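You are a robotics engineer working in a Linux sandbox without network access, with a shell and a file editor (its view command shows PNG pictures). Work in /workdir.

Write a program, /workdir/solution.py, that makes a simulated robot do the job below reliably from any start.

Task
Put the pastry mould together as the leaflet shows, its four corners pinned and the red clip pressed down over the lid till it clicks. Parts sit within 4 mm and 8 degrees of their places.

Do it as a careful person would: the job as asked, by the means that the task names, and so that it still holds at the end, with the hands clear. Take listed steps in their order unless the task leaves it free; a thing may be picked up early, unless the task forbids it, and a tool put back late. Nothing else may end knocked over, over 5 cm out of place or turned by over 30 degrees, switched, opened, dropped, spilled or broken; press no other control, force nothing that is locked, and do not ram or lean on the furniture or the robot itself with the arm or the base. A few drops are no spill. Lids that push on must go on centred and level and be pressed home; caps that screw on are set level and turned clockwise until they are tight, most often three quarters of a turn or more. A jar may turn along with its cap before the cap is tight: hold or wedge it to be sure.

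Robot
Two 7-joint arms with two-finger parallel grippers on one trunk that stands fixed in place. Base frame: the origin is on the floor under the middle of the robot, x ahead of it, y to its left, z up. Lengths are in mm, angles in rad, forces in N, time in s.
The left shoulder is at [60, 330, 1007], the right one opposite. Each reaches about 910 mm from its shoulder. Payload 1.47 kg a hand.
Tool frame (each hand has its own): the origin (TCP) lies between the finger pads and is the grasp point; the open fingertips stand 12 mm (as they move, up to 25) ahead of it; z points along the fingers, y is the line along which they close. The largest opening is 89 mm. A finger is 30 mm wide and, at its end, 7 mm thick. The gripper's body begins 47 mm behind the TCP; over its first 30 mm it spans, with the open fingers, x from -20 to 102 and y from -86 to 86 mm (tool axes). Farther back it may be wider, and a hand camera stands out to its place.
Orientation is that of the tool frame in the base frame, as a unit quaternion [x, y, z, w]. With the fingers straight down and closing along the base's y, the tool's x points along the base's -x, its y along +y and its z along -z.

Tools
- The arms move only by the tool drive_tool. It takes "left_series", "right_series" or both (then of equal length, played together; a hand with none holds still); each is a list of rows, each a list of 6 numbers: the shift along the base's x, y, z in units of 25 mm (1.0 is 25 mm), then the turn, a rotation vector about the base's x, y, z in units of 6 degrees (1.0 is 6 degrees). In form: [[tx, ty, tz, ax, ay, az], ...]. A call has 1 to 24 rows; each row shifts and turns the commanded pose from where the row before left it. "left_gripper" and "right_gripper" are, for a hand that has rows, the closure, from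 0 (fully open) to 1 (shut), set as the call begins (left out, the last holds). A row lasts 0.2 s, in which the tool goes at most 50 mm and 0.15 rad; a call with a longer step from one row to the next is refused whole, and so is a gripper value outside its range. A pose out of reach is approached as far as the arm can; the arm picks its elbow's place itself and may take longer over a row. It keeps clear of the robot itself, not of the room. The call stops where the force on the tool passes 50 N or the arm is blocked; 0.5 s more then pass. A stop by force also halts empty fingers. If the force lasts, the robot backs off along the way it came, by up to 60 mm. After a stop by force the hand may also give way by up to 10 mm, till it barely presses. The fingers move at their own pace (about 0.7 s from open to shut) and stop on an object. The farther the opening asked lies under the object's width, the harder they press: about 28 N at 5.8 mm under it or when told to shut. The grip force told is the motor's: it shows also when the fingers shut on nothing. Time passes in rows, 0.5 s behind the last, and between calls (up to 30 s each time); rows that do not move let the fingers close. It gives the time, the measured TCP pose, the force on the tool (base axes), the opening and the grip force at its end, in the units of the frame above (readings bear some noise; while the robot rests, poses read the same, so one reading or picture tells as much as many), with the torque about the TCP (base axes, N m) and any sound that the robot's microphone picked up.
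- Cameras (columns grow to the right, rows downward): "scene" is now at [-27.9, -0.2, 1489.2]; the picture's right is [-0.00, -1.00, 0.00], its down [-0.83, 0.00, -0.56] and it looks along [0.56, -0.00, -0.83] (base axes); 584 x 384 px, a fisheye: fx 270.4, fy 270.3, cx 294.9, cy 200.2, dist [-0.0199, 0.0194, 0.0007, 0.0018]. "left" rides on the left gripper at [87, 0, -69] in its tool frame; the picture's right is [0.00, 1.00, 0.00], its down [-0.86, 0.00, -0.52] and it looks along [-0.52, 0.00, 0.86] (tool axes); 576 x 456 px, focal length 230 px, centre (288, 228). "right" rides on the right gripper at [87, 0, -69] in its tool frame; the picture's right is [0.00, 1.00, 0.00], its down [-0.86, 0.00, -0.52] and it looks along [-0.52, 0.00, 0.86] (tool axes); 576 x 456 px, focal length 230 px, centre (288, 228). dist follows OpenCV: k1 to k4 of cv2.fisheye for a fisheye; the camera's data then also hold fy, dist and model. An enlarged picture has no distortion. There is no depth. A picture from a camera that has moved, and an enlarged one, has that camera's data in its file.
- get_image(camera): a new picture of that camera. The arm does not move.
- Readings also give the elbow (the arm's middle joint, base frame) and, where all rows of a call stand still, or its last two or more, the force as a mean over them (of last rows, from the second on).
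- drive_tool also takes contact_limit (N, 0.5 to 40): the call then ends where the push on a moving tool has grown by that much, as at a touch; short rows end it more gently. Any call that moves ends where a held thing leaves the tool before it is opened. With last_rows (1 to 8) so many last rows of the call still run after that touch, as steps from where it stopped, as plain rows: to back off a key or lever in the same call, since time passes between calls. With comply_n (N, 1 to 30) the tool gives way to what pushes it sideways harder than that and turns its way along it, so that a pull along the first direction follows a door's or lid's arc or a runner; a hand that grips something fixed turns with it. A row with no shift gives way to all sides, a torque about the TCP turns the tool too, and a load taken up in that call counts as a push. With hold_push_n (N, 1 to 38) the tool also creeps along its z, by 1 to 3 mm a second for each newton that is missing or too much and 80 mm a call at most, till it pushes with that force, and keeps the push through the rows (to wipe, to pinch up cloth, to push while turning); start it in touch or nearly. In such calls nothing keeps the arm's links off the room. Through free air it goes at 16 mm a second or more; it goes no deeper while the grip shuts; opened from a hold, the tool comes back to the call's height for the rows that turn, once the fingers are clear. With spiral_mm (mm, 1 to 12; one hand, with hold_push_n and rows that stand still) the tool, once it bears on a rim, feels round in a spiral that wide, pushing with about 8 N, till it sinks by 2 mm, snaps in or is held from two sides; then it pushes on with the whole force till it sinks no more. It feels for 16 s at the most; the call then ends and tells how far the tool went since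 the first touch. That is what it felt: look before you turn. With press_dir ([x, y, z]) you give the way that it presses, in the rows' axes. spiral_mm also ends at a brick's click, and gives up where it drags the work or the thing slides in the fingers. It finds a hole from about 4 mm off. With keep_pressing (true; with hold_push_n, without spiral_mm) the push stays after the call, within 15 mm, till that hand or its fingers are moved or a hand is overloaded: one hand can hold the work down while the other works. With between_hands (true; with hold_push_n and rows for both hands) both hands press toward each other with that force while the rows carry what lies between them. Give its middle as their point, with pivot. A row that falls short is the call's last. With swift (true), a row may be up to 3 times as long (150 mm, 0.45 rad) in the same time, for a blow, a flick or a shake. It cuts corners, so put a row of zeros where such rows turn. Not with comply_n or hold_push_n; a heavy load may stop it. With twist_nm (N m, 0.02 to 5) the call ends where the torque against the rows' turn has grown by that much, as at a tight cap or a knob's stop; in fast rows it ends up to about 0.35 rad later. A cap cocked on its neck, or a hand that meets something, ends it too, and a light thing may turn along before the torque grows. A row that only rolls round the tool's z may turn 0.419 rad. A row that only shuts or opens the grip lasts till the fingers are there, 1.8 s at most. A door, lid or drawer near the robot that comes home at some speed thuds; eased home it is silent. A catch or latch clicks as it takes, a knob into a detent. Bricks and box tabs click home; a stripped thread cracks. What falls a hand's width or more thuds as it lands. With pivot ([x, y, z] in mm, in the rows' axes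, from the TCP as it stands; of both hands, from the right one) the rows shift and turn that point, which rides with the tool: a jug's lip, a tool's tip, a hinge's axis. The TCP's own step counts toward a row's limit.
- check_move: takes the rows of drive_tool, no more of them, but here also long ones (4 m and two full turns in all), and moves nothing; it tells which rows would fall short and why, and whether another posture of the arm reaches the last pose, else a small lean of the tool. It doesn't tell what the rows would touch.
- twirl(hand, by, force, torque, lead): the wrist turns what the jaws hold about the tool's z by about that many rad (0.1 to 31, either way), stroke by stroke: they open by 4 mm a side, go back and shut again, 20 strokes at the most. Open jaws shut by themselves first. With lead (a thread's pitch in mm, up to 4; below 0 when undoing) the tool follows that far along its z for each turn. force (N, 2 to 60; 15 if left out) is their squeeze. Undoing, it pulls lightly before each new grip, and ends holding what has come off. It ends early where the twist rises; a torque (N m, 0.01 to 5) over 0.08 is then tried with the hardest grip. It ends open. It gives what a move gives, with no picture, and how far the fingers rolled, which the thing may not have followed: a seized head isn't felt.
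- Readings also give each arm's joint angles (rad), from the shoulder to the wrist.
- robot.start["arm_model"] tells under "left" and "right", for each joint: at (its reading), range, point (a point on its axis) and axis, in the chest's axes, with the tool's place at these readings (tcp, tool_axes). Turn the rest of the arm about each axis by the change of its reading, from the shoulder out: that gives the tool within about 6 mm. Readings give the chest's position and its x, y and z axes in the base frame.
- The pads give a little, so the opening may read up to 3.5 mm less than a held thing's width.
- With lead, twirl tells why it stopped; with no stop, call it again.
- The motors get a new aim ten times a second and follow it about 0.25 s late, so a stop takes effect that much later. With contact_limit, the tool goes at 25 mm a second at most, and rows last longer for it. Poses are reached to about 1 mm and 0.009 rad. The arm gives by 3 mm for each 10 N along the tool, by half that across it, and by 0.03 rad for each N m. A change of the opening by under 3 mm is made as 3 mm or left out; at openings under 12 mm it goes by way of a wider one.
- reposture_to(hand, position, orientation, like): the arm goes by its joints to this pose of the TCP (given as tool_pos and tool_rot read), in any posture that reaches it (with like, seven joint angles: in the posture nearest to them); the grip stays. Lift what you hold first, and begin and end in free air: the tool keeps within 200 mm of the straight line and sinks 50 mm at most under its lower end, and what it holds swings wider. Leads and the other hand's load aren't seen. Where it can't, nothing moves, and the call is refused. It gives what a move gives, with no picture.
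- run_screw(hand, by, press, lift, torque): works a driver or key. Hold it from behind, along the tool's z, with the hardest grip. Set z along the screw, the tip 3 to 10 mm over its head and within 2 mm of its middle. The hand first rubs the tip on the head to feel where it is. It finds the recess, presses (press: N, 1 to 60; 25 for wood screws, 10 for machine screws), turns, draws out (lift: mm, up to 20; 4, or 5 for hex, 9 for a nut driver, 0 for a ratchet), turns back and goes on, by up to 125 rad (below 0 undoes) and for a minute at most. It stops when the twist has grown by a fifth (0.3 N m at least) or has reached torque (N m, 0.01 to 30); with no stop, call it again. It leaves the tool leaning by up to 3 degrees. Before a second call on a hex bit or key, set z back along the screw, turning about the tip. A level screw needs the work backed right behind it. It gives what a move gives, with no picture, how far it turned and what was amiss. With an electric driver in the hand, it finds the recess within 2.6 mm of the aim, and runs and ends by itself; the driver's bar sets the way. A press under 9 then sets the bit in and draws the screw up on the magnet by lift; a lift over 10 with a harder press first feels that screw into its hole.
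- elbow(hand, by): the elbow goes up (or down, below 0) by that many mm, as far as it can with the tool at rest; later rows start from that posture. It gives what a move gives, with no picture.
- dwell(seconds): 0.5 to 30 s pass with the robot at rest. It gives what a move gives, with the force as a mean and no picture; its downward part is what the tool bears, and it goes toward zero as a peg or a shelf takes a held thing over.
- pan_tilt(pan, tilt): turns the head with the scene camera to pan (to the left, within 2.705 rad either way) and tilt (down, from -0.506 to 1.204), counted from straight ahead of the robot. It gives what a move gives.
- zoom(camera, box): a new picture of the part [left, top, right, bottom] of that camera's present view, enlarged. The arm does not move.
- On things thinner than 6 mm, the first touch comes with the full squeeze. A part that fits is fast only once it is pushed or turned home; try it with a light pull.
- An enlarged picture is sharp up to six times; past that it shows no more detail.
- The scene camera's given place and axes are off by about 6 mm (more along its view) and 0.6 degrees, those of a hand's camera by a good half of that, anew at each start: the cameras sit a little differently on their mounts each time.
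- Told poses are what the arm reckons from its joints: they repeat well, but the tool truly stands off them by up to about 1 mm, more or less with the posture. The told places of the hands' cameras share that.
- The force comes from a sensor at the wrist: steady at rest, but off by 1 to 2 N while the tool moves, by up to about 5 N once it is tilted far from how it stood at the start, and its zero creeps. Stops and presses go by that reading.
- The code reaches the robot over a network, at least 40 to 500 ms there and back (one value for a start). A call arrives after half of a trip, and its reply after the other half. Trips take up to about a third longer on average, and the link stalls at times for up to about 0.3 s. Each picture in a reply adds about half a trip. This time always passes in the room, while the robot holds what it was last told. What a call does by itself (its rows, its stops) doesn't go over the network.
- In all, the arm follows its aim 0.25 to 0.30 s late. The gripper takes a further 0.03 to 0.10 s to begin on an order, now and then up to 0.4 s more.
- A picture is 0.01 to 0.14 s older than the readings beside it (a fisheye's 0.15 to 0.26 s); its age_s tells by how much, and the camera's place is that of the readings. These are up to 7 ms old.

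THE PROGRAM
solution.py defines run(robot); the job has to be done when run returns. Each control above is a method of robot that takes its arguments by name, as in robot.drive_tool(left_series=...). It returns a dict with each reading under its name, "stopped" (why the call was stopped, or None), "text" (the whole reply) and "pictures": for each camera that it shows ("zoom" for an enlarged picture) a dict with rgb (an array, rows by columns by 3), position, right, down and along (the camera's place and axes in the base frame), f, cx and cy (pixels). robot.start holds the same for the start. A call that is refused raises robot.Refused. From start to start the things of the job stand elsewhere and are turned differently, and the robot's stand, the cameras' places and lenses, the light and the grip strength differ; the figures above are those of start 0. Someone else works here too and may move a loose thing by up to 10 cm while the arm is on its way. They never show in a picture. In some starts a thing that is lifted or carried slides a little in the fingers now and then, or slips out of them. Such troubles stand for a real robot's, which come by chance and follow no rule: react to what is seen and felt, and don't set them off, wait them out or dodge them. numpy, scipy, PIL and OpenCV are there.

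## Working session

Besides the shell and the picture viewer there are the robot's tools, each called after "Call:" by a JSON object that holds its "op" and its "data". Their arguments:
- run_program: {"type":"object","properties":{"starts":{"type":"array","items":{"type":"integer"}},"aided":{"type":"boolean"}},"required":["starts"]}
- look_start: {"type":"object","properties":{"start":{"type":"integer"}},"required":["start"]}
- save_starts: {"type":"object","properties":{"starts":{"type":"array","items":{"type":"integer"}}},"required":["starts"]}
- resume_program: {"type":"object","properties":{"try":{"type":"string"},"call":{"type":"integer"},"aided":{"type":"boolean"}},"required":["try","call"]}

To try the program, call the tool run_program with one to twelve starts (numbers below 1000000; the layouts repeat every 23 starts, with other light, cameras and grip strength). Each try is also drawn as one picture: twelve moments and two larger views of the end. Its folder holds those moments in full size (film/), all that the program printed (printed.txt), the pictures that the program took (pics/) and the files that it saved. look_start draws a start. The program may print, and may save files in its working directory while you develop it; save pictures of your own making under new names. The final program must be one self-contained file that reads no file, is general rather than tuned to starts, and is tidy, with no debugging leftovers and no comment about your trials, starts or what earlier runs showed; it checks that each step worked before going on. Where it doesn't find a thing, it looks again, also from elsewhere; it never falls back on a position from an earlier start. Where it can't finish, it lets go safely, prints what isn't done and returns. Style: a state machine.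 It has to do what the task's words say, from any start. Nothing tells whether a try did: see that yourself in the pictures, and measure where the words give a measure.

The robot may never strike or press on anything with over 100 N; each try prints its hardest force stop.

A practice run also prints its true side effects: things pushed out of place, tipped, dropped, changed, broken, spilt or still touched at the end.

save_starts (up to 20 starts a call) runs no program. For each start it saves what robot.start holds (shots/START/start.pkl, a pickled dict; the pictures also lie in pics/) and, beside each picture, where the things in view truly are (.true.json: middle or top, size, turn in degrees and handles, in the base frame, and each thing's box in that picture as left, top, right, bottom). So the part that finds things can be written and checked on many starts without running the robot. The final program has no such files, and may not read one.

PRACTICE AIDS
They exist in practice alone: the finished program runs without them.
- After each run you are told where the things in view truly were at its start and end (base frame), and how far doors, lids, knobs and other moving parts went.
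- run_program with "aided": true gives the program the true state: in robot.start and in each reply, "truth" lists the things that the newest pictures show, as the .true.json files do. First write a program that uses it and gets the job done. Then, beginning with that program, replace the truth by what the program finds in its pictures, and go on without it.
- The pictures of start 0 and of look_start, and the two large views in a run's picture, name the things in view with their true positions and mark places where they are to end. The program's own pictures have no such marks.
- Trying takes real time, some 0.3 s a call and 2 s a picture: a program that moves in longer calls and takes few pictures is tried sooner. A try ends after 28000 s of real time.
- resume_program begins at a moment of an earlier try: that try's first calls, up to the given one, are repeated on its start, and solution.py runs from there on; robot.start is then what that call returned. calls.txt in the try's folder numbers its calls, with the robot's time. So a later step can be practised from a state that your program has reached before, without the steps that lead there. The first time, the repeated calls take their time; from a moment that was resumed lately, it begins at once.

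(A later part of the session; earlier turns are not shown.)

View /tmp/m.png

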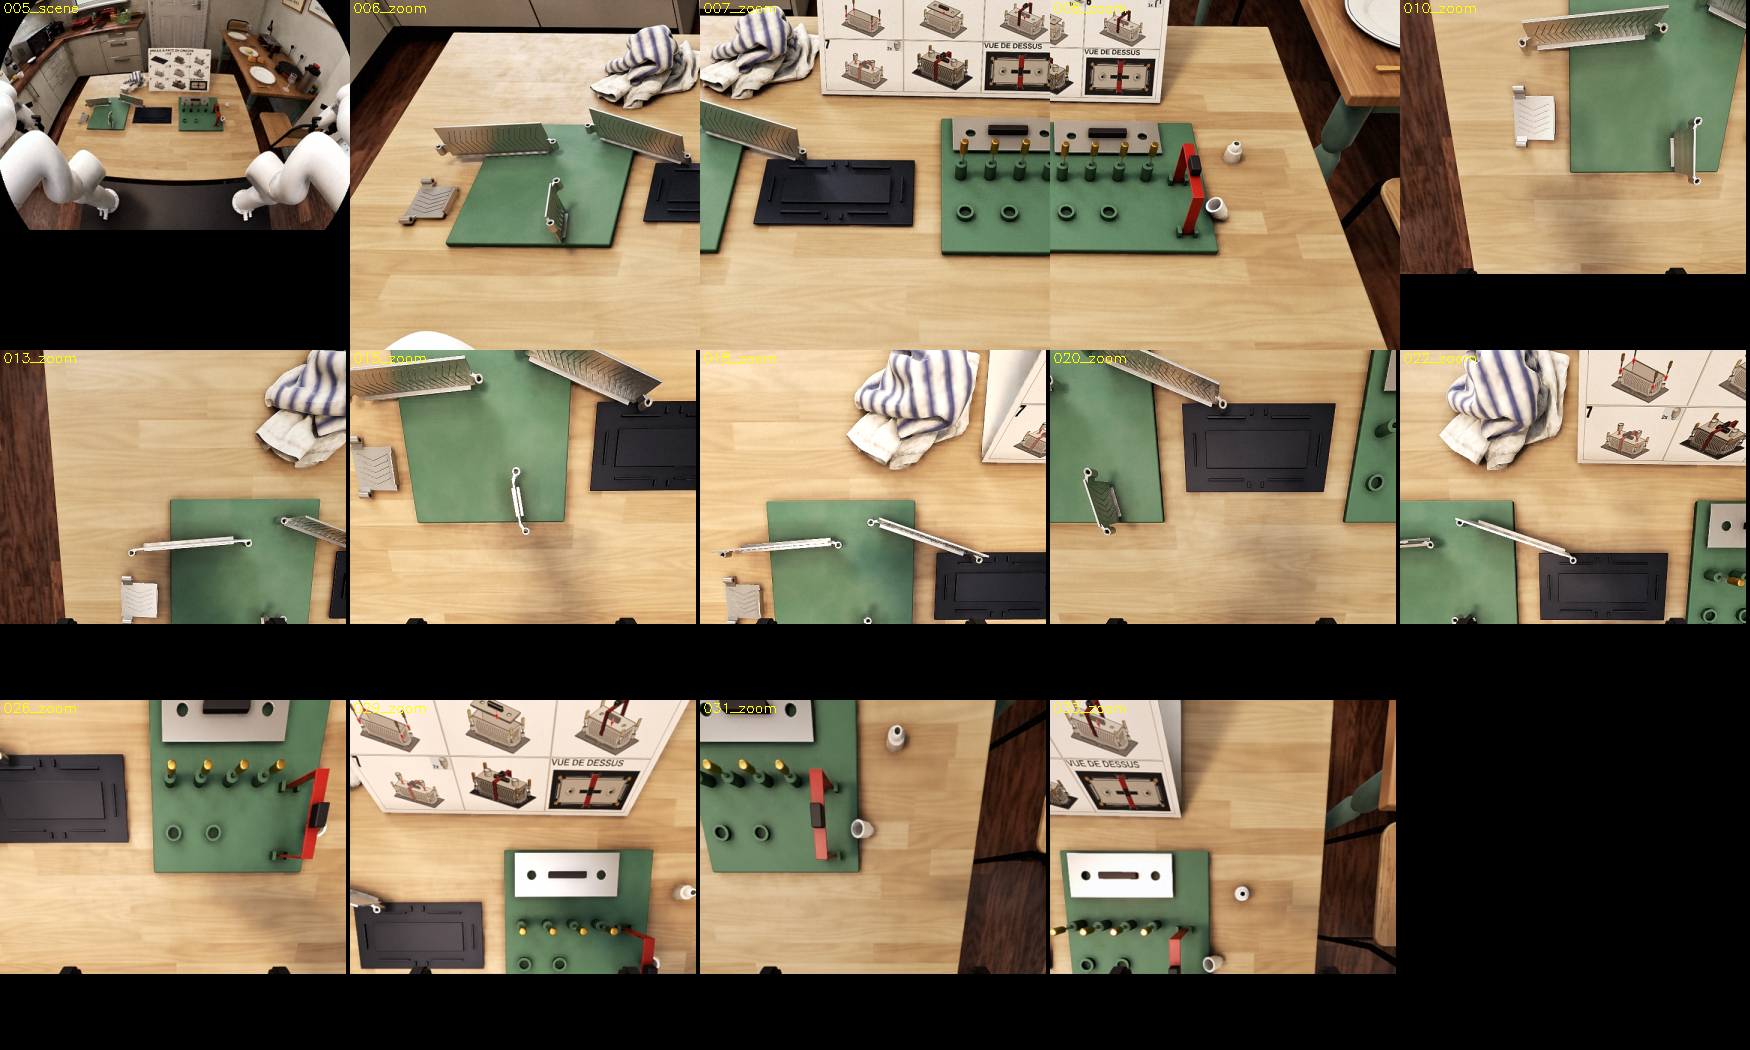

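Call:
{"op": "run_program", "data": {"starts": [0,2,5,6,7,8,9,12,13,17,19], "aided": true}}

```text
start 0: the program ran to its end; ended at 117 s after 70 calls; force stops 0; side effects: none; picture: runs/008_start0/film.png
truly, at the start (base frame, mm): mould sole middle [641.0, 20.0, 746.0], turned -88.0 degrees; long mould wall middle [797.0, 365.0, 787.0], turned 104.0 degrees; short mould wall middle [766.0, 137.0, 748.0], turned 165.0 degrees; long mould wall middle [701.0, 410.0, 787.0], turned 101.0 degrees; short mould wall middle [689.0, 236.0, 787.0], turned -18.0 degrees; corner pin middle [665.0, -197.0, 792.0], turned -90.0 degrees; corner pin middle [665.0, -242.0, 792.0], turned -90.0 degrees; corner pin middle [665.0, -287.0, 792.0], turned -90.0 degrees; corner pin middle [665.0, -332.0, 792.0], turned -90.0 degrees; mould lid middle [748.0, -295.0, 763.0], turned -90.0 degrees; pastry chimney middle [726.0, -166.0, 770.0], turned -99.0 degrees; pastry chimney middle [628.0, -453.0, 752.0], turned 77.0 degrees; lid clip middle [605.0, -380.0, 805.0], turned -90.0 degrees; mould wall board middle [668.0, 313.0, 746.0], turned -93.0 degrees
truly, at the end (base frame, mm): mould sole middle [641.0, 20.0, 746.0], turned -88.0 degrees; long mould wall middle [797.0, 365.0, 787.0], turned 104.0 degrees; short mould wall middle [766.0, 137.0, 748.0], turned 165.0 degrees; long mould wall middle [701.0, 410.0, 787.0], turned 101.0 degrees; short mould wall middle [689.0, 236.0, 787.0], turned -18.0 degrees; corner pin middle [665.0, -197.0, 792.0], turned -90.0 degrees; corner pin middle [665.0, -242.0, 792.0], turned -90.0 degrees; corner pin middle [665.0, -287.0, 792.0], turned -90.0 degrees; corner pin middle [665.0, -332.0, 792.0],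 turned -90.0 degrees; mould lid middle [748.0, -295.0, 763.0], turned -90.0 degrees; pastry chimney middle [726.0, -166.0, 770.0], turned -99.0 degrees; pastry chimney middle [628.0, -453.0, 752.0], turned 77.0 degrees; lid clip middle [605.0, -380.0, 805.0], turned -90.0 degrees; mould lid board middle [660.0, -295.0, 762.0], turned -90.0 degrees; mould leaflet middle [941.0, -205.0, 873.0], turned -84.0 degrees

start 2: the program ran to its end; ended at 116 s after 70 calls; force stops 0; side effects: none; picture: runs/008_start2/film.png
truly, at the start (base frame, mm): mould sole middle [640.0, -5.0, 746.0], turned -90.0 degrees; long mould wall middle [757.0, 293.0, 787.0], turned -91.0 degrees; short mould wall middle [623.0, 218.0, 787.0], turned -49.0 degrees; long mould wall middle [649.0, 399.0, 787.0], turned -76.0 degrees; short mould wall middle [730.0, 99.0, 751.0], turned -174.0 degrees; corner pin middle [665.0, -197.0, 792.0], turned -90.0 degrees; corner pin middle [665.0, -242.0, 792.0], turned -90.0 degrees; corner pin middle [665.0, -287.0, 792.0], turned -90.0 degrees; corner pin middle [665.0, -332.0, 792.0], turned -90.0 degrees; mould lid middle [748.0, -295.0, 763.0], turned -90.0 degrees; pastry chimney middle [771.0, -175.0, 770.0], turned -112.0 degrees; pastry chimney middle [570.0, -260.0, 770.0], turned 135.0 degrees; lid clip middle [605.0, -380.0, 805.0], turned -90.0 degrees; mould wall board middle [659.0, 295.0, 746.0], turned -91.0 degrees; mould lid board middle [660.0, -295.0, 762.0], turned -90.0 degrees
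truly, at the end (base frame, mm): mould sole middle [640.0, -5.0, 746.0], turned -90.0 degrees; long mould wall middle [757.0, 293.0, 787.0], turned -91.0 degrees; short mould wall middle [623.0, 218.0, 787.0], turned -49.0 degrees; long mould wall middle [649.0, 399.0, 787.0], turned -76.0 degrees; short mould wall middle [730.0, 99.0, 751.0], turned -174.0 degrees; corner pin middle [665.0, -197.0, 792.0], turned -90.0 degrees; corner pin middle [665.0, -242.0, 792.0], turned -90.0 degrees; corner pin middle [665.0, -287.0, 792.0], turned -90.0 degrees; corner pin middle [665.0, -332.0, 792.0], turned -90.0 degrees; mould lid middle [748.0, -295.0, 763.0], turned -90.0 degrees; pastry chimney middle [771.0, -175.0, 770.0], turned -112.0 degrees; pastry chimney middle [570.0, -260.0, 770.0], turned 135.0 degrees; lid clip middle [605.0, -380.0, 805.0], turned -90.0 degrees; mould lid board middle [660.0, -295.0, 762.0], turned -90.0 degrees; mould leaflet middle [955.0, -219.0, 873.0], turned -85.0 degrees

start 5: the program ran to its end; ended at 110 s after 70 calls; force stops 0; side effects: none; picture: runs/008_start5/film.png
truly, at the start (base frame, mm): mould sole middle [592.0, 50.0, 746.0], turned -93.0 degrees; long mould wall middle [786.0, 204.0, 751.0], turned 89.0 degrees; short mould wall middle [650.0, 457.0, 787.0], turned 80.0 degrees; long mould wall middle [627.0, 297.0, 787.0], turned 93.0 degrees; short mould wall middle [556.0, 447.0, 787.0], turned -147.0 degrees; corner pin middle [615.0, -147.0, 792.0], turned -90.0 degrees; corner pin middle [615.0, -192.0, 792.0], turned -90.0 degrees; corner pin middle [615.0, -237.0, 792.0], turned -90.0 degrees; corner pin middle [615.0, -282.0, 792.0], turned -90.0 degrees; mould lid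 middle [685.0, -163.0, 763.0], turned 92.0 degrees; pastry chimney middle [663.0, -303.0, 770.0], turned -180.0 degrees; pastry chimney middle [609.0, -413.0, 752.0], turned -143.0 degrees; lid clip middle [555.0, -330.0, 805.0], turned -90.0 degrees; mould lid board middle [610.0, -245.0, 762.0], turned -90.0 degrees; mould wall board middle [625.0, 357.0, 746.0], turned -101.0 degrees
truly, at the end (base frame, mm): mould sole middle [592.0, 50.0, 746.0], turned -93.0 degrees; long mould wall middle [786.0, 204.0, 751.0], turned 89.0 degrees; short mould wall middle [650.0, 457.0, 787.0], turned 80.0 degrees; long mould wall middle [627.0, 297.0, 787.0], turned 93.0 degrees; short mould wall middle [556.0, 447.0, 787.0], turned -147.0 degrees; corner pin middle [615.0, -147.0, 792.0], turned -90.0 degrees; corner pin middle [615.0, -192.0, 792.0], turned -90.0 degrees; corner pin middle [615.0, -237.0, 792.0], turned -90.0 degrees; corner pin middle [615.0, -282.0, 792.0], turned -90.0 degrees; mould lid middle [685.0, -163.0, 763.0], turned 92.0 degrees; pastry chimney middle [663.0, -303.0, 770.0], turned -180.0 degrees; pastry chimney middle [609.0, -413.0, 752.0], turned -143.0 degrees; lid clip middle [555.0, -330.0, 805.0], turned -90.0 degrees; mould lid board middle [610.0, -245.0, 762.0], turned -90.0 degrees; mould leaflet middle [862.0, -158.0, 873.0], turned -91.0 degrees

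start 6: the program ran to its end; ended at 105 s after 70 calls; force stops 0; side effects: none; picture: runs/008_start6/film.png
truly, at the start (base frame, mm): mould sole middle [610.0, 62.0, 746.0], turned -92.0 degrees; long mould wall middle [771.0, 260.0, 750.0], turned -99.0 degrees; short mould wall middle [634.0, 266.0, 787.0], turned -78.0 degrees; long mould wall middle [599.0, 362.0, 787.0], turned 75.0 degrees; short mould wall middle [556.0, 450.0, 787.0], turned 92.0 degrees; corner pin middle [614.0, -149.0, 792.0], turned -90.0 degrees; corner pin middle [614.0, -194.0, 792.0], turned -90.0 degrees; corner pin middle [614.0, -239.0, 792.0], turned -90.0 degrees; corner pin middle [614.0, -284.0, 792.0], turned -90.0 degrees; mould lid middle [697.0, -248.0, 763.0], turned -90.0 degrees; pastry chimney middle [706.0, -125.0, 770.0], turned 96.0 degrees; pastry chimney middle [530.0, -295.0, 770.0], turned -2.0 degrees; lid clip middle [554.0, -332.0, 805.0], turned -90.0 degrees; mould lid board middle [609.0, -247.0, 762.0], turned -90.0 degrees; mould wall board middle [597.0, 362.0, 746.0], turned -105.0 degrees
truly, at the end (base frame, mm): mould sole middle [610.0, 62.0, 746.0], turned -92.0 degrees; long mould wall middle [771.0, 260.0, 750.0], turned -99.0 degrees; short mould wall middle [634.0, 266.0, 787.0], turned -78.0 degrees; long mould wall middle [599.0, 362.0, 787.0], turned 75.0 degrees; short mould wall middle [556.0, 450.0, 787.0], turned 92.0 degrees; corner pin middle [614.0, -149.0, 792.0], turned -90.0 degrees; corner pin middle [614.0, -194.0, 792.0], turned -90.0 degrees; corner pin middle [614.0, -239.0, 792.0], turned -90.0 degrees; corner pin middle [614.0, -284.0, 792.0], turned -90.0 degrees; mould lid middle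 [697.0, -248.0, 763.0], turned -90.0 degrees; pastry chimney middle [706.0, -125.0, 770.0], turned 96.0 degrees; pastry chimney middle [530.0, -295.0, 770.0], turned -2.0 degrees; lid clip middle [554.0, -332.0, 805.0], turned -90.0 degrees; mould lid board middle [609.0, -247.0, 762.0], turned -90.0 degrees; mould leaflet middle [868.0, -121.0, 873.0], turned -93.0 degrees
dq [-0.12 -0.    0.12  0.   -0.01 -0.    0.01]

start 7: the program ran to its end; ended at 113 s after 70 calls; force stops 0; side effects: none; picture: runs/008_start7/film.png
truly, at the start (base frame, mm): mould sole middle [695.0, 171.0, 746.0], turned -79.0 degrees; long mould wall middle [753.0, 479.0, 787.0], turned -79.0 degrees; short mould wall middle [548.0, 625.0, 748.0], turned 5.0 degrees; long mould wall middle [688.0, 359.0, 787.0], turned 76.0 degrees; corner pin middle [665.0, -47.0, 792.0], turned -90.0 degrees; corner pin middle [665.0, -92.0, 792.0], turned -90.0 degrees; corner pin middle [665.0, -137.0, 792.0], turned -90.0 degrees; corner pin middle [665.0, -182.0, 792.0], turned -90.0 degrees; mould lid middle [748.0, -145.0, 763.0], turned -90.0 degrees; pastry chimney middle [610.0, -333.0, 758.0], turned -81.0 degrees; pastry chimney middle [617.0, -116.0, 770.0], turned -139.0 degrees; lid clip middle [605.0, -230.0, 805.0], turned -90.0 degrees; mould lid board middle [660.0, -145.0, 762.0], turned -90.0 degrees
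truly, at the end (base frame, mm): mould sole middle [695.0, 171.0, 746.0], turned -79.0 degrees; long mould wall middle [753.0, 479.0, 787.0], turned -79.0 degrees; short mould wall middle [548.0, 625.0, 748.0], turned 5.0 degrees; long mould wall middle [688.0, 359.0, 787.0], turned 76.0 degrees; short mould wall middle [828.0, 553.0, 747.0], turned 87.0 degrees; corner pin middle [665.0, -47.0, 792.0], turned -90.0 degrees; corner pin middle [665.0, -92.0, 792.0], turned -90.0 degrees; corner pin middle [665.0, -137.0, 792.0], turned -90.0 degrees; corner pin middle [665.0, -182.0, 792.0], turned -90.0 degrees; mould lid middle [748.0, -145.0, 763.0], turned -90.0 degrees; pastry chimney middle [610.0, -333.0, 758.0], turned -81.0 degrees; pastry chimney middle [617.0, -116.0, 770.0], turned -139.0 degrees; lid clip middle [605.0, -230.0, 805.0], turned -90.0 degrees; mould lid board middle [660.0, -145.0, 762.0], turned -90.0 degrees; mould leaflet middle [932.0, -13.0, 873.0], turned -89.0 degrees

start 8: the program ran to its end; ended at 110 s after 70 calls; force stops 0; side effects: none; picture: runs/008_start8/film.png
truly, at the start (base frame, mm): mould sole middle [638.0, 9.0, 746.0], turned -87.0 degrees; long mould wall middle [835.0, 276.0, 748.0], turned 78.0 degrees; short mould wall middle [553.0, 472.0, 748.0], turned 21.0 degrees; long mould wall middle [555.0, 322.0, 787.0], turned -173.0 degrees; short mould wall middle [555.0, 258.0, 787.0], turned -11.0 degrees; corner pin middle [665.0, -196.0, 792.0], turned -90.0 degrees; corner pin middle [665.0, -241.0, 792.0], turned -90.0 degrees; corner pin middle [665.0, -286.0, 792.0], turned -90.0 degrees; corner pin middle [665.0, -331.0, 792.0], turned -90.0 degrees; mould lid middle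 [746.0, -325.0, 763.0], turned 101.0 degrees; pastry chimney middle [721.0, -155.0, 758.0], turned 116.0 degrees; pastry chimney middle [651.0, -157.0, 758.0], turned -73.0 degrees; lid clip middle [605.0, -380.0, 805.0], turned -90.0 degrees; mould lid board middle [660.0, -295.0, 762.0], turned -90.0 degrees; mould wall board middle [644.0, 279.0, 746.0], turned -91.0 degrees
truly, at the end (base frame, mm): mould sole middle [638.0, 9.0, 746.0], turned -87.0 degrees; long mould wall middle [835.0, 276.0, 748.0], turned 78.0 degrees; short mould wall middle [553.0, 472.0, 748.0], turned 21.0 degrees; long mould wall middle [555.0, 322.0, 787.0], turned -173.0 degrees; short mould wall middle [555.0, 258.0, 787.0], turned -11.0 degrees; corner pin middle [665.0, -196.0, 792.0], turned -90.0 degrees; corner pin middle [665.0, -241.0, 792.0], turned -90.0 degrees; corner pin middle [665.0, -286.0, 792.0], turned -90.0 degrees; corner pin middle [665.0, -331.0, 792.0], turned -90.0 degrees; mould lid middle [746.0, -325.0, 763.0], turned 101.0 degrees; pastry chimney middle [721.0, -155.0, 758.0], turned 116.0 degrees; pastry chimney middle [651.0, -157.0, 758.0], turned -73.0 degrees; lid clip middle [605.0, -380.0, 805.0], turned -90.0 degrees; mould lid board middle [660.0, -295.0, 762.0], turned -90.0 degrees; mould leaflet middle [950.0, -212.0, 873.0], turned -84.0 degrees
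dq [ 0.1  -0.   -0.11  0.    0.02  0.   -0.01]

start 9: the program ran to its end; ended at 120 s after 70 calls; force stops 0; side effects: none; picture: runs/008_start9/film.png
truly, at the start (base frame, mm): mould sole middle [590.0, 145.0, 746.0], turned -90.0 degrees; long mould wall middle [507.0, 499.0, 787.0], turned 92.0 degrees; short mould wall middle [672.0, 311.0, 787.0], turned -93.0 degrees; long mould wall middle [801.0, 305.0, 753.0], turned 92.0 degrees; short mould wall middle [603.0, 401.0, 787.0], turned -87.0 degrees; corner pin middle [615.0, -46.0, 792.0], turned -90.0 degrees; corner pin middle [615.0, -91.0, 792.0], turned -90.0 degrees; corner pin middle [615.0, -136.0, 792.0], turned -90.0 degrees; corner pin middle [615.0, -181.0, 792.0], turned -90.0 degrees; mould lid middle [698.0, -145.0, 763.0], turned -90.0 degrees; pastry chimney middle [572.0, -166.0, 770.0], turned 92.0 degrees; pastry chimney middle [665.0, -20.0, 770.0], turned -53.0 degrees; lid clip middle [555.0, -230.0, 805.0], turned -90.0 degrees; mould lid board middle [610.0, -145.0, 762.0], turned -90.0 degrees; mould wall board middle [611.0, 433.0, 746.0], turned -88.0 degrees
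truly, at the end (base frame, mm): mould sole middle [590.0, 145.0, 746.0], turned -90.0 degrees; long mould wall middle [507.0, 499.0, 787.0], turned 92.0 degrees; short mould wall middle [672.0, 311.0, 787.0], turned -93.0 degrees; long mould wall middle [801.0, 305.0, 753.0], turned 92.0 degrees; short mould wall middle [603.0, 401.0, 787.0], turned -87.0 degrees; corner pin middle [615.0, -46.0, 792.0], turned -90.0 degrees; corner pin middle [615.0, -91.0, 792.0], turned -90.0 degrees; corner pin middle [615.0, -136.0, 792.0], turned -90.0 degrees; corner pin middle [615.0, -181.0, 792.0], turned -90.0 degrees; mould lid middle [698.0, -145.0, 763.0], turned -90.0 degrees; pastry chimney middle [572.0, -166.0, 770.0], turned 92.0 degrees; pastry chimney middle [665.0, -20.0, 770.0], turned -53.0 degrees; lid clip middle [555.0, -230.0, 805.0], turned -90.0 degrees; mould lid board middle [610.0, -145.0, 762.0], turned -90.0 degrees; mould leaflet middle [889.0, -53.0, 873.0], turned -89.0 degrees
dq [ 0.11  0.   -0.11 -0.    0.01 -0.   -0.01]

start 12: the program ran to its end; ended at 120 s after 70 calls; force stops 0; side effects: none; picture: runs/008_start12/film.png
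truly, at the start (base frame, mm): mould sole middle [590.0, -5.0, 746.0], turned -90.0 degrees; long mould wall middle [654.0, 306.0, 787.0], turned 64.0 degrees; short mould wall middle [748.0, 161.0, 747.0], turned 99.0 degrees; long mould wall middle [610.0, 329.0, 787.0], turned 71.0 degrees; short mould wall middle [546.0, 402.0, 787.0], turned -19.0 degrees; corner pin middle [615.0, -197.0, 792.0], turned -90.0 degrees; corner pin middle [615.0, -242.0, 792.0], turned -90.0 degrees; corner pin middle [615.0, -287.0, 792.0], turned -90.0 degrees; corner pin middle [615.0, -332.0, 792.0], turned -90.0 degrees; mould lid middle [698.0, -295.0, 763.0], turned -90.0 degrees; pastry chimney middle [709.0, -166.0, 770.0], turned -12.0 degrees; pastry chimney middle [527.0, -344.0, 770.0], turned 171.0 degrees; lid clip middle [555.0, -380.0, 805.0], turned -90.0 degrees; mould lid board middle [610.0, -295.0, 762.0], turned -90.0 degrees; mould wall board middle [608.0, 330.0, 746.0], turned -109.0 degrees
truly, at the end (base frame, mm): mould sole middle [590.0, -5.0, 746.0], turned -90.0 degrees; long mould wall middle [654.0, 306.0, 787.0], turned 64.0 degrees; short mould wall middle [748.0, 161.0, 747.0], turned 99.0 degrees; long mould wall middle [610.0, 329.0, 787.0], turned 71.0 degrees; short mould wall middle [546.0, 402.0, 787.0], turned -19.0 degrees; corner pin middle [615.0, -197.0, 792.0], turned -90.0 degrees; corner pin middle [615.0, -242.0, 792.0], turned -90.0 degrees; corner pin middle [615.0, -287.0, 792.0], turned -90.0 degrees; corner pin middle [615.0, -332.0, 792.0], turned -90.0 degrees; mould lid middle [698.0, -295.0, 763.0], turned -90.0 degrees; pastry chimney middle [709.0, -166.0, 770.0], turned -12.0 degrees; pastry chimney middle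 [527.0, -344.0, 770.0], turned 171.0 degrees; lid clip middle [555.0, -380.0, 805.0], turned -90.0 degrees; mould lid board middle [610.0, -295.0, 762.0], turned -90.0 degrees; mould leaflet middle [891.0, -165.0, 873.0], turned -91.0 degrees
dq [-0.11  0.    0.11 -0.   -0.01  0.    0.01]

start 13: the program ran to its end; ended at 116 s after 70 calls; force stops 0; side effects: none; picture: runs/008_start13/film.png
truly, at the start (base frame, mm): mould sole middle [599.0, 149.0, 746.0], turned -89.0 degrees; long mould wall middle [733.0, 370.0, 787.0], turned 85.0 degrees; short mould wall middle [573.0, 599.0, 753.0], turned 131.0 degrees; long mould wall middle [624.0, 453.0, 787.0], turned -85.0 degrees; short mould wall middle [809.0, 534.0, 748.0], turned -99.0 degrees; corner pin middle [615.0, -47.0, 792.0], turned -90.0 degrees; corner pin middle [615.0, -92.0, 792.0], turned -90.0 degrees; corner pin middle [615.0, -137.0, 792.0], turned -90.0 degrees; corner pin middle [615.0, -182.0, 792.0], turned -90.0 degrees; mould lid middle [698.0, -145.0, 763.0], turned -90.0 degrees; pastry chimney middle [540.0, -50.0, 770.0], turned -90.0 degrees; pastry chimney middle [567.0, -176.0, 770.0], turned 126.0 degrees; lid clip middle [555.0, -230.0, 805.0], turned -90.0 degrees; mould wall board middle [631.0, 440.0, 746.0], turned -80.0 degrees; mould lid board middle [610.0, -145.0, 762.0], turned -90.0 degrees
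truly, at the end (base frame, mm): mould sole middle [599.0, 149.0, 746.0], turned -89.0 degrees; long mould wall middle [733.0, 370.0, 787.0], turned 85.0 degrees; short mould wall middle [573.0, 599.0, 753.0], turned 131.0 degrees; long mould wall middle [624.0, 453.0, 787.0], turned -85.0 degrees; short mould wall middle [809.0, 534.0, 748.0], turned -99.0 degrees; corner pin middle [615.0, -47.0, 792.0], turned -90.0 degrees; corner pin middle [615.0, -92.0, 792.0], turned -90.0 degrees; corner pin middle [615.0, -137.0, 792.0], turned -90.0 degrees; corner pin middle [615.0, -182.0, 792.0], turned -90.0 degrees; mould lid middle [698.0, -145.0, 763.0], turned -90.0 degrees; pastry chimney middle [540.0, -50.0, 770.0], turned -90.0 degrees; pastry chimney middle [567.0, -176.0, 770.0], turned 126.0 degrees; lid clip middle [555.0, -230.0, 805.0], turned -90.0 degrees; mould lid board middle [610.0, -145.0, 762.0], turned -90.0 degrees; mould leaflet middle [882.0, -69.0, 873.0], turned -95.0 degrees

start 17: the program ran to its end; ended at 125 s after 70 calls; force stops 0; side effects: none; picture: runs/008_start17/film.png
truly, at the start (base frame, mm): mould sole middle [690.0, 145.0, 746.0], turned -90.0 degrees; long mould wall middle [807.0, 506.0, 787.0], turned 66.0 degrees; short mould wall middle [766.0, 245.0, 751.0], turned 173.0 degrees; long mould wall middle [603.0, 409.0, 787.0], turned 22.0 degrees; short mould wall middle [644.0, 521.0, 787.0], turned 128.0 degrees; corner pin middle [715.0, -47.0, 792.0], turned -90.0 degrees; corner pin middle [715.0, -92.0, 792.0], turned -90.0 degrees; corner pin middle [715.0, -137.0, 792.0], turned -90.0 degrees; corner pin middle [715.0, -182.0, 792.0], turned -90.0 degrees; mould lid middle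 [780.0, -35.0, 763.0], turned -86.0 degrees; pastry chimney middle [641.0, -159.0, 770.0], turned -70.0 degrees; pastry chimney middle [625.0, -101.0, 770.0], turned -134.0 degrees; lid clip middle [655.0, -230.0, 805.0], turned -90.0 degrees
truly, at the end (base frame, mm): mould sole middle [690.0, 145.0, 746.0], turned -90.0 degrees; long mould wall middle [807.0, 506.0, 787.0], turned 66.0 degrees; short mould wall middle [766.0, 245.0, 751.0], turned 173.0 degrees; long mould wall middle [603.0, 409.0, 787.0], turned 22.0 degrees; short mould wall middle [644.0, 521.0, 787.0], turned 128.0 degrees; corner pin middle [715.0, -47.0, 792.0], turned -90.0 degrees; corner pin middle [715.0, -92.0, 792.0], turned -90.0 degrees; corner pin middle [715.0, -137.0, 792.0], turned -90.0 degrees; corner pin middle [715.0, -182.0, 792.0], turned -90.0 degrees; mould lid middle [780.0, -35.0, 763.0], turned -86.0 degrees; pastry chimney middle [641.0, -159.0, 770.0], turned -70.0 degrees; pastry chimney middle [625.0, -101.0, 770.0], turned -134.0 degrees; lid clip middle [655.0, -230.0, 805.0], turned -90.0 degrees; mould lid board middle [710.0, -145.0, 762.0], turned -90.0 degrees; mould leaflet middle [999.0, -32.0, 873.0], turned -93.0 degrees

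start 19: the program ran to its end; ended at 133 s after 70 calls; force stops 0; side effects: none; picture: runs/008_start19/film.png
truly, at the start (base frame, mm): mould sole middle [637.0, 126.0, 746.0], turned -88.0 degrees; long mould wall middle [636.0, 294.0, 787.0], turned -56.0 degrees; short mould wall middle [491.0, 391.0, 787.0], turned 170.0 degrees; long mould wall middle [534.0, 432.0, 787.0], turned 161.0 degrees; short mould wall middle [518.0, 514.0, 787.0], turned 8.0 degrees; corner pin middle [615.0, -92.0, 792.0], turned -90.0 degrees; corner pin middle [615.0, -137.0, 792.0], turned -90.0 degrees; corner pin middle [615.0, -182.0, 792.0], turned -90.0 degrees; mould lid middle [701.0, -207.0, 763.0], turned 105.0 degrees; pastry chimney middle [540.0, -50.0, 770.0], turned -90.0 degrees; pastry chimney middle [563.0, -285.0, 758.0], turned 8.0 degrees; lid clip middle [555.0, -230.0, 805.0], turned -90.0 degrees
truly, at the end (base frame, mm): mould sole middle [637.0, 126.0, 746.0], turned -88.0 degrees; long mould wall middle [636.0, 294.0, 787.0], turned -56.0 degrees; short mould wall middle [491.0, 391.0, 787.0], turned 170.0 degrees; long mould wall middle [534.0, 432.0, 787.0], turned 161.0 degrees; short mould wall middle [518.0, 514.0, 787.0], turned 8.0 degrees; corner pin middle [615.0, -47.0, 792.0], turned -90.0 degrees; corner pin middle [615.0, -92.0, 792.0], turned -90.0 degrees; corner pin middle [615.0, -137.0, 792.0], turned -90.0 degrees; corner pin middle [615.0, -182.0, 792.0], turned -90.0 degrees; mould lid middle [701.0, -207.0, 763.0], turned 105.0 degrees; pastry chimney middle [540.0, -50.0, 770.0], turned -90.0 degrees; pastry chimney middle [563.0, -285.0, 758.0], turned 8.0 degrees; lid clip middle [555.0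, -230.0, 805.0], turned -90.0 degrees; mould lid board middle [610.0, -145.0, 762.0], turned -90.0 degrees; mould leaflet middle [903.0, -65.0, 873.0], turned -94.0 degrees
dq [ 0.1   0.   -0.1  -0.    0.01  0.   -0.01]
```

```bash
cd /workdir; mkdir -p data; for d in runs/00[78]_start*; do s=${d##*start}; cp $d/data.pkl data/$s.pkl; done; cat > /tmp/v.py <<'EOF'
import pickle,cv2,numpy as np,glob
ims=[]
for s in (0,1,2,4,5,6,7,8,9,12,13,17):
    data,truth=pickle.load(open(f'data/{s}.pkl','rb'))
    for t in truth:
        if 'wall' in t['name'] and t['tilt']>20:
            ps=[p for p in data if p.get('of')==t['centre']]
            if not ps: print('none',s,t); continue
            im=cv2.imdecode(ps[0]['rgb'],1)[...,::-1]
            im=cv2.resize(im,None,fx=0.58,fy=0.58,interpolation=cv2.INTER_AREA); cv2.putText(im,f"{s} {t['tilt']} {t['centre']}",(3,14),0,0.5,(255,0,0),1); ims.append(im)
while len(ims)%5: ims.append(0*ims[0])
cv2.imwrite('/tmp/m.png',np.vstack([np.hstack(ims[i:i+5]) for i in range(0,len(ims),5)]))
EOF
python3 /tmp/v.py
```

```text
(no output)
```

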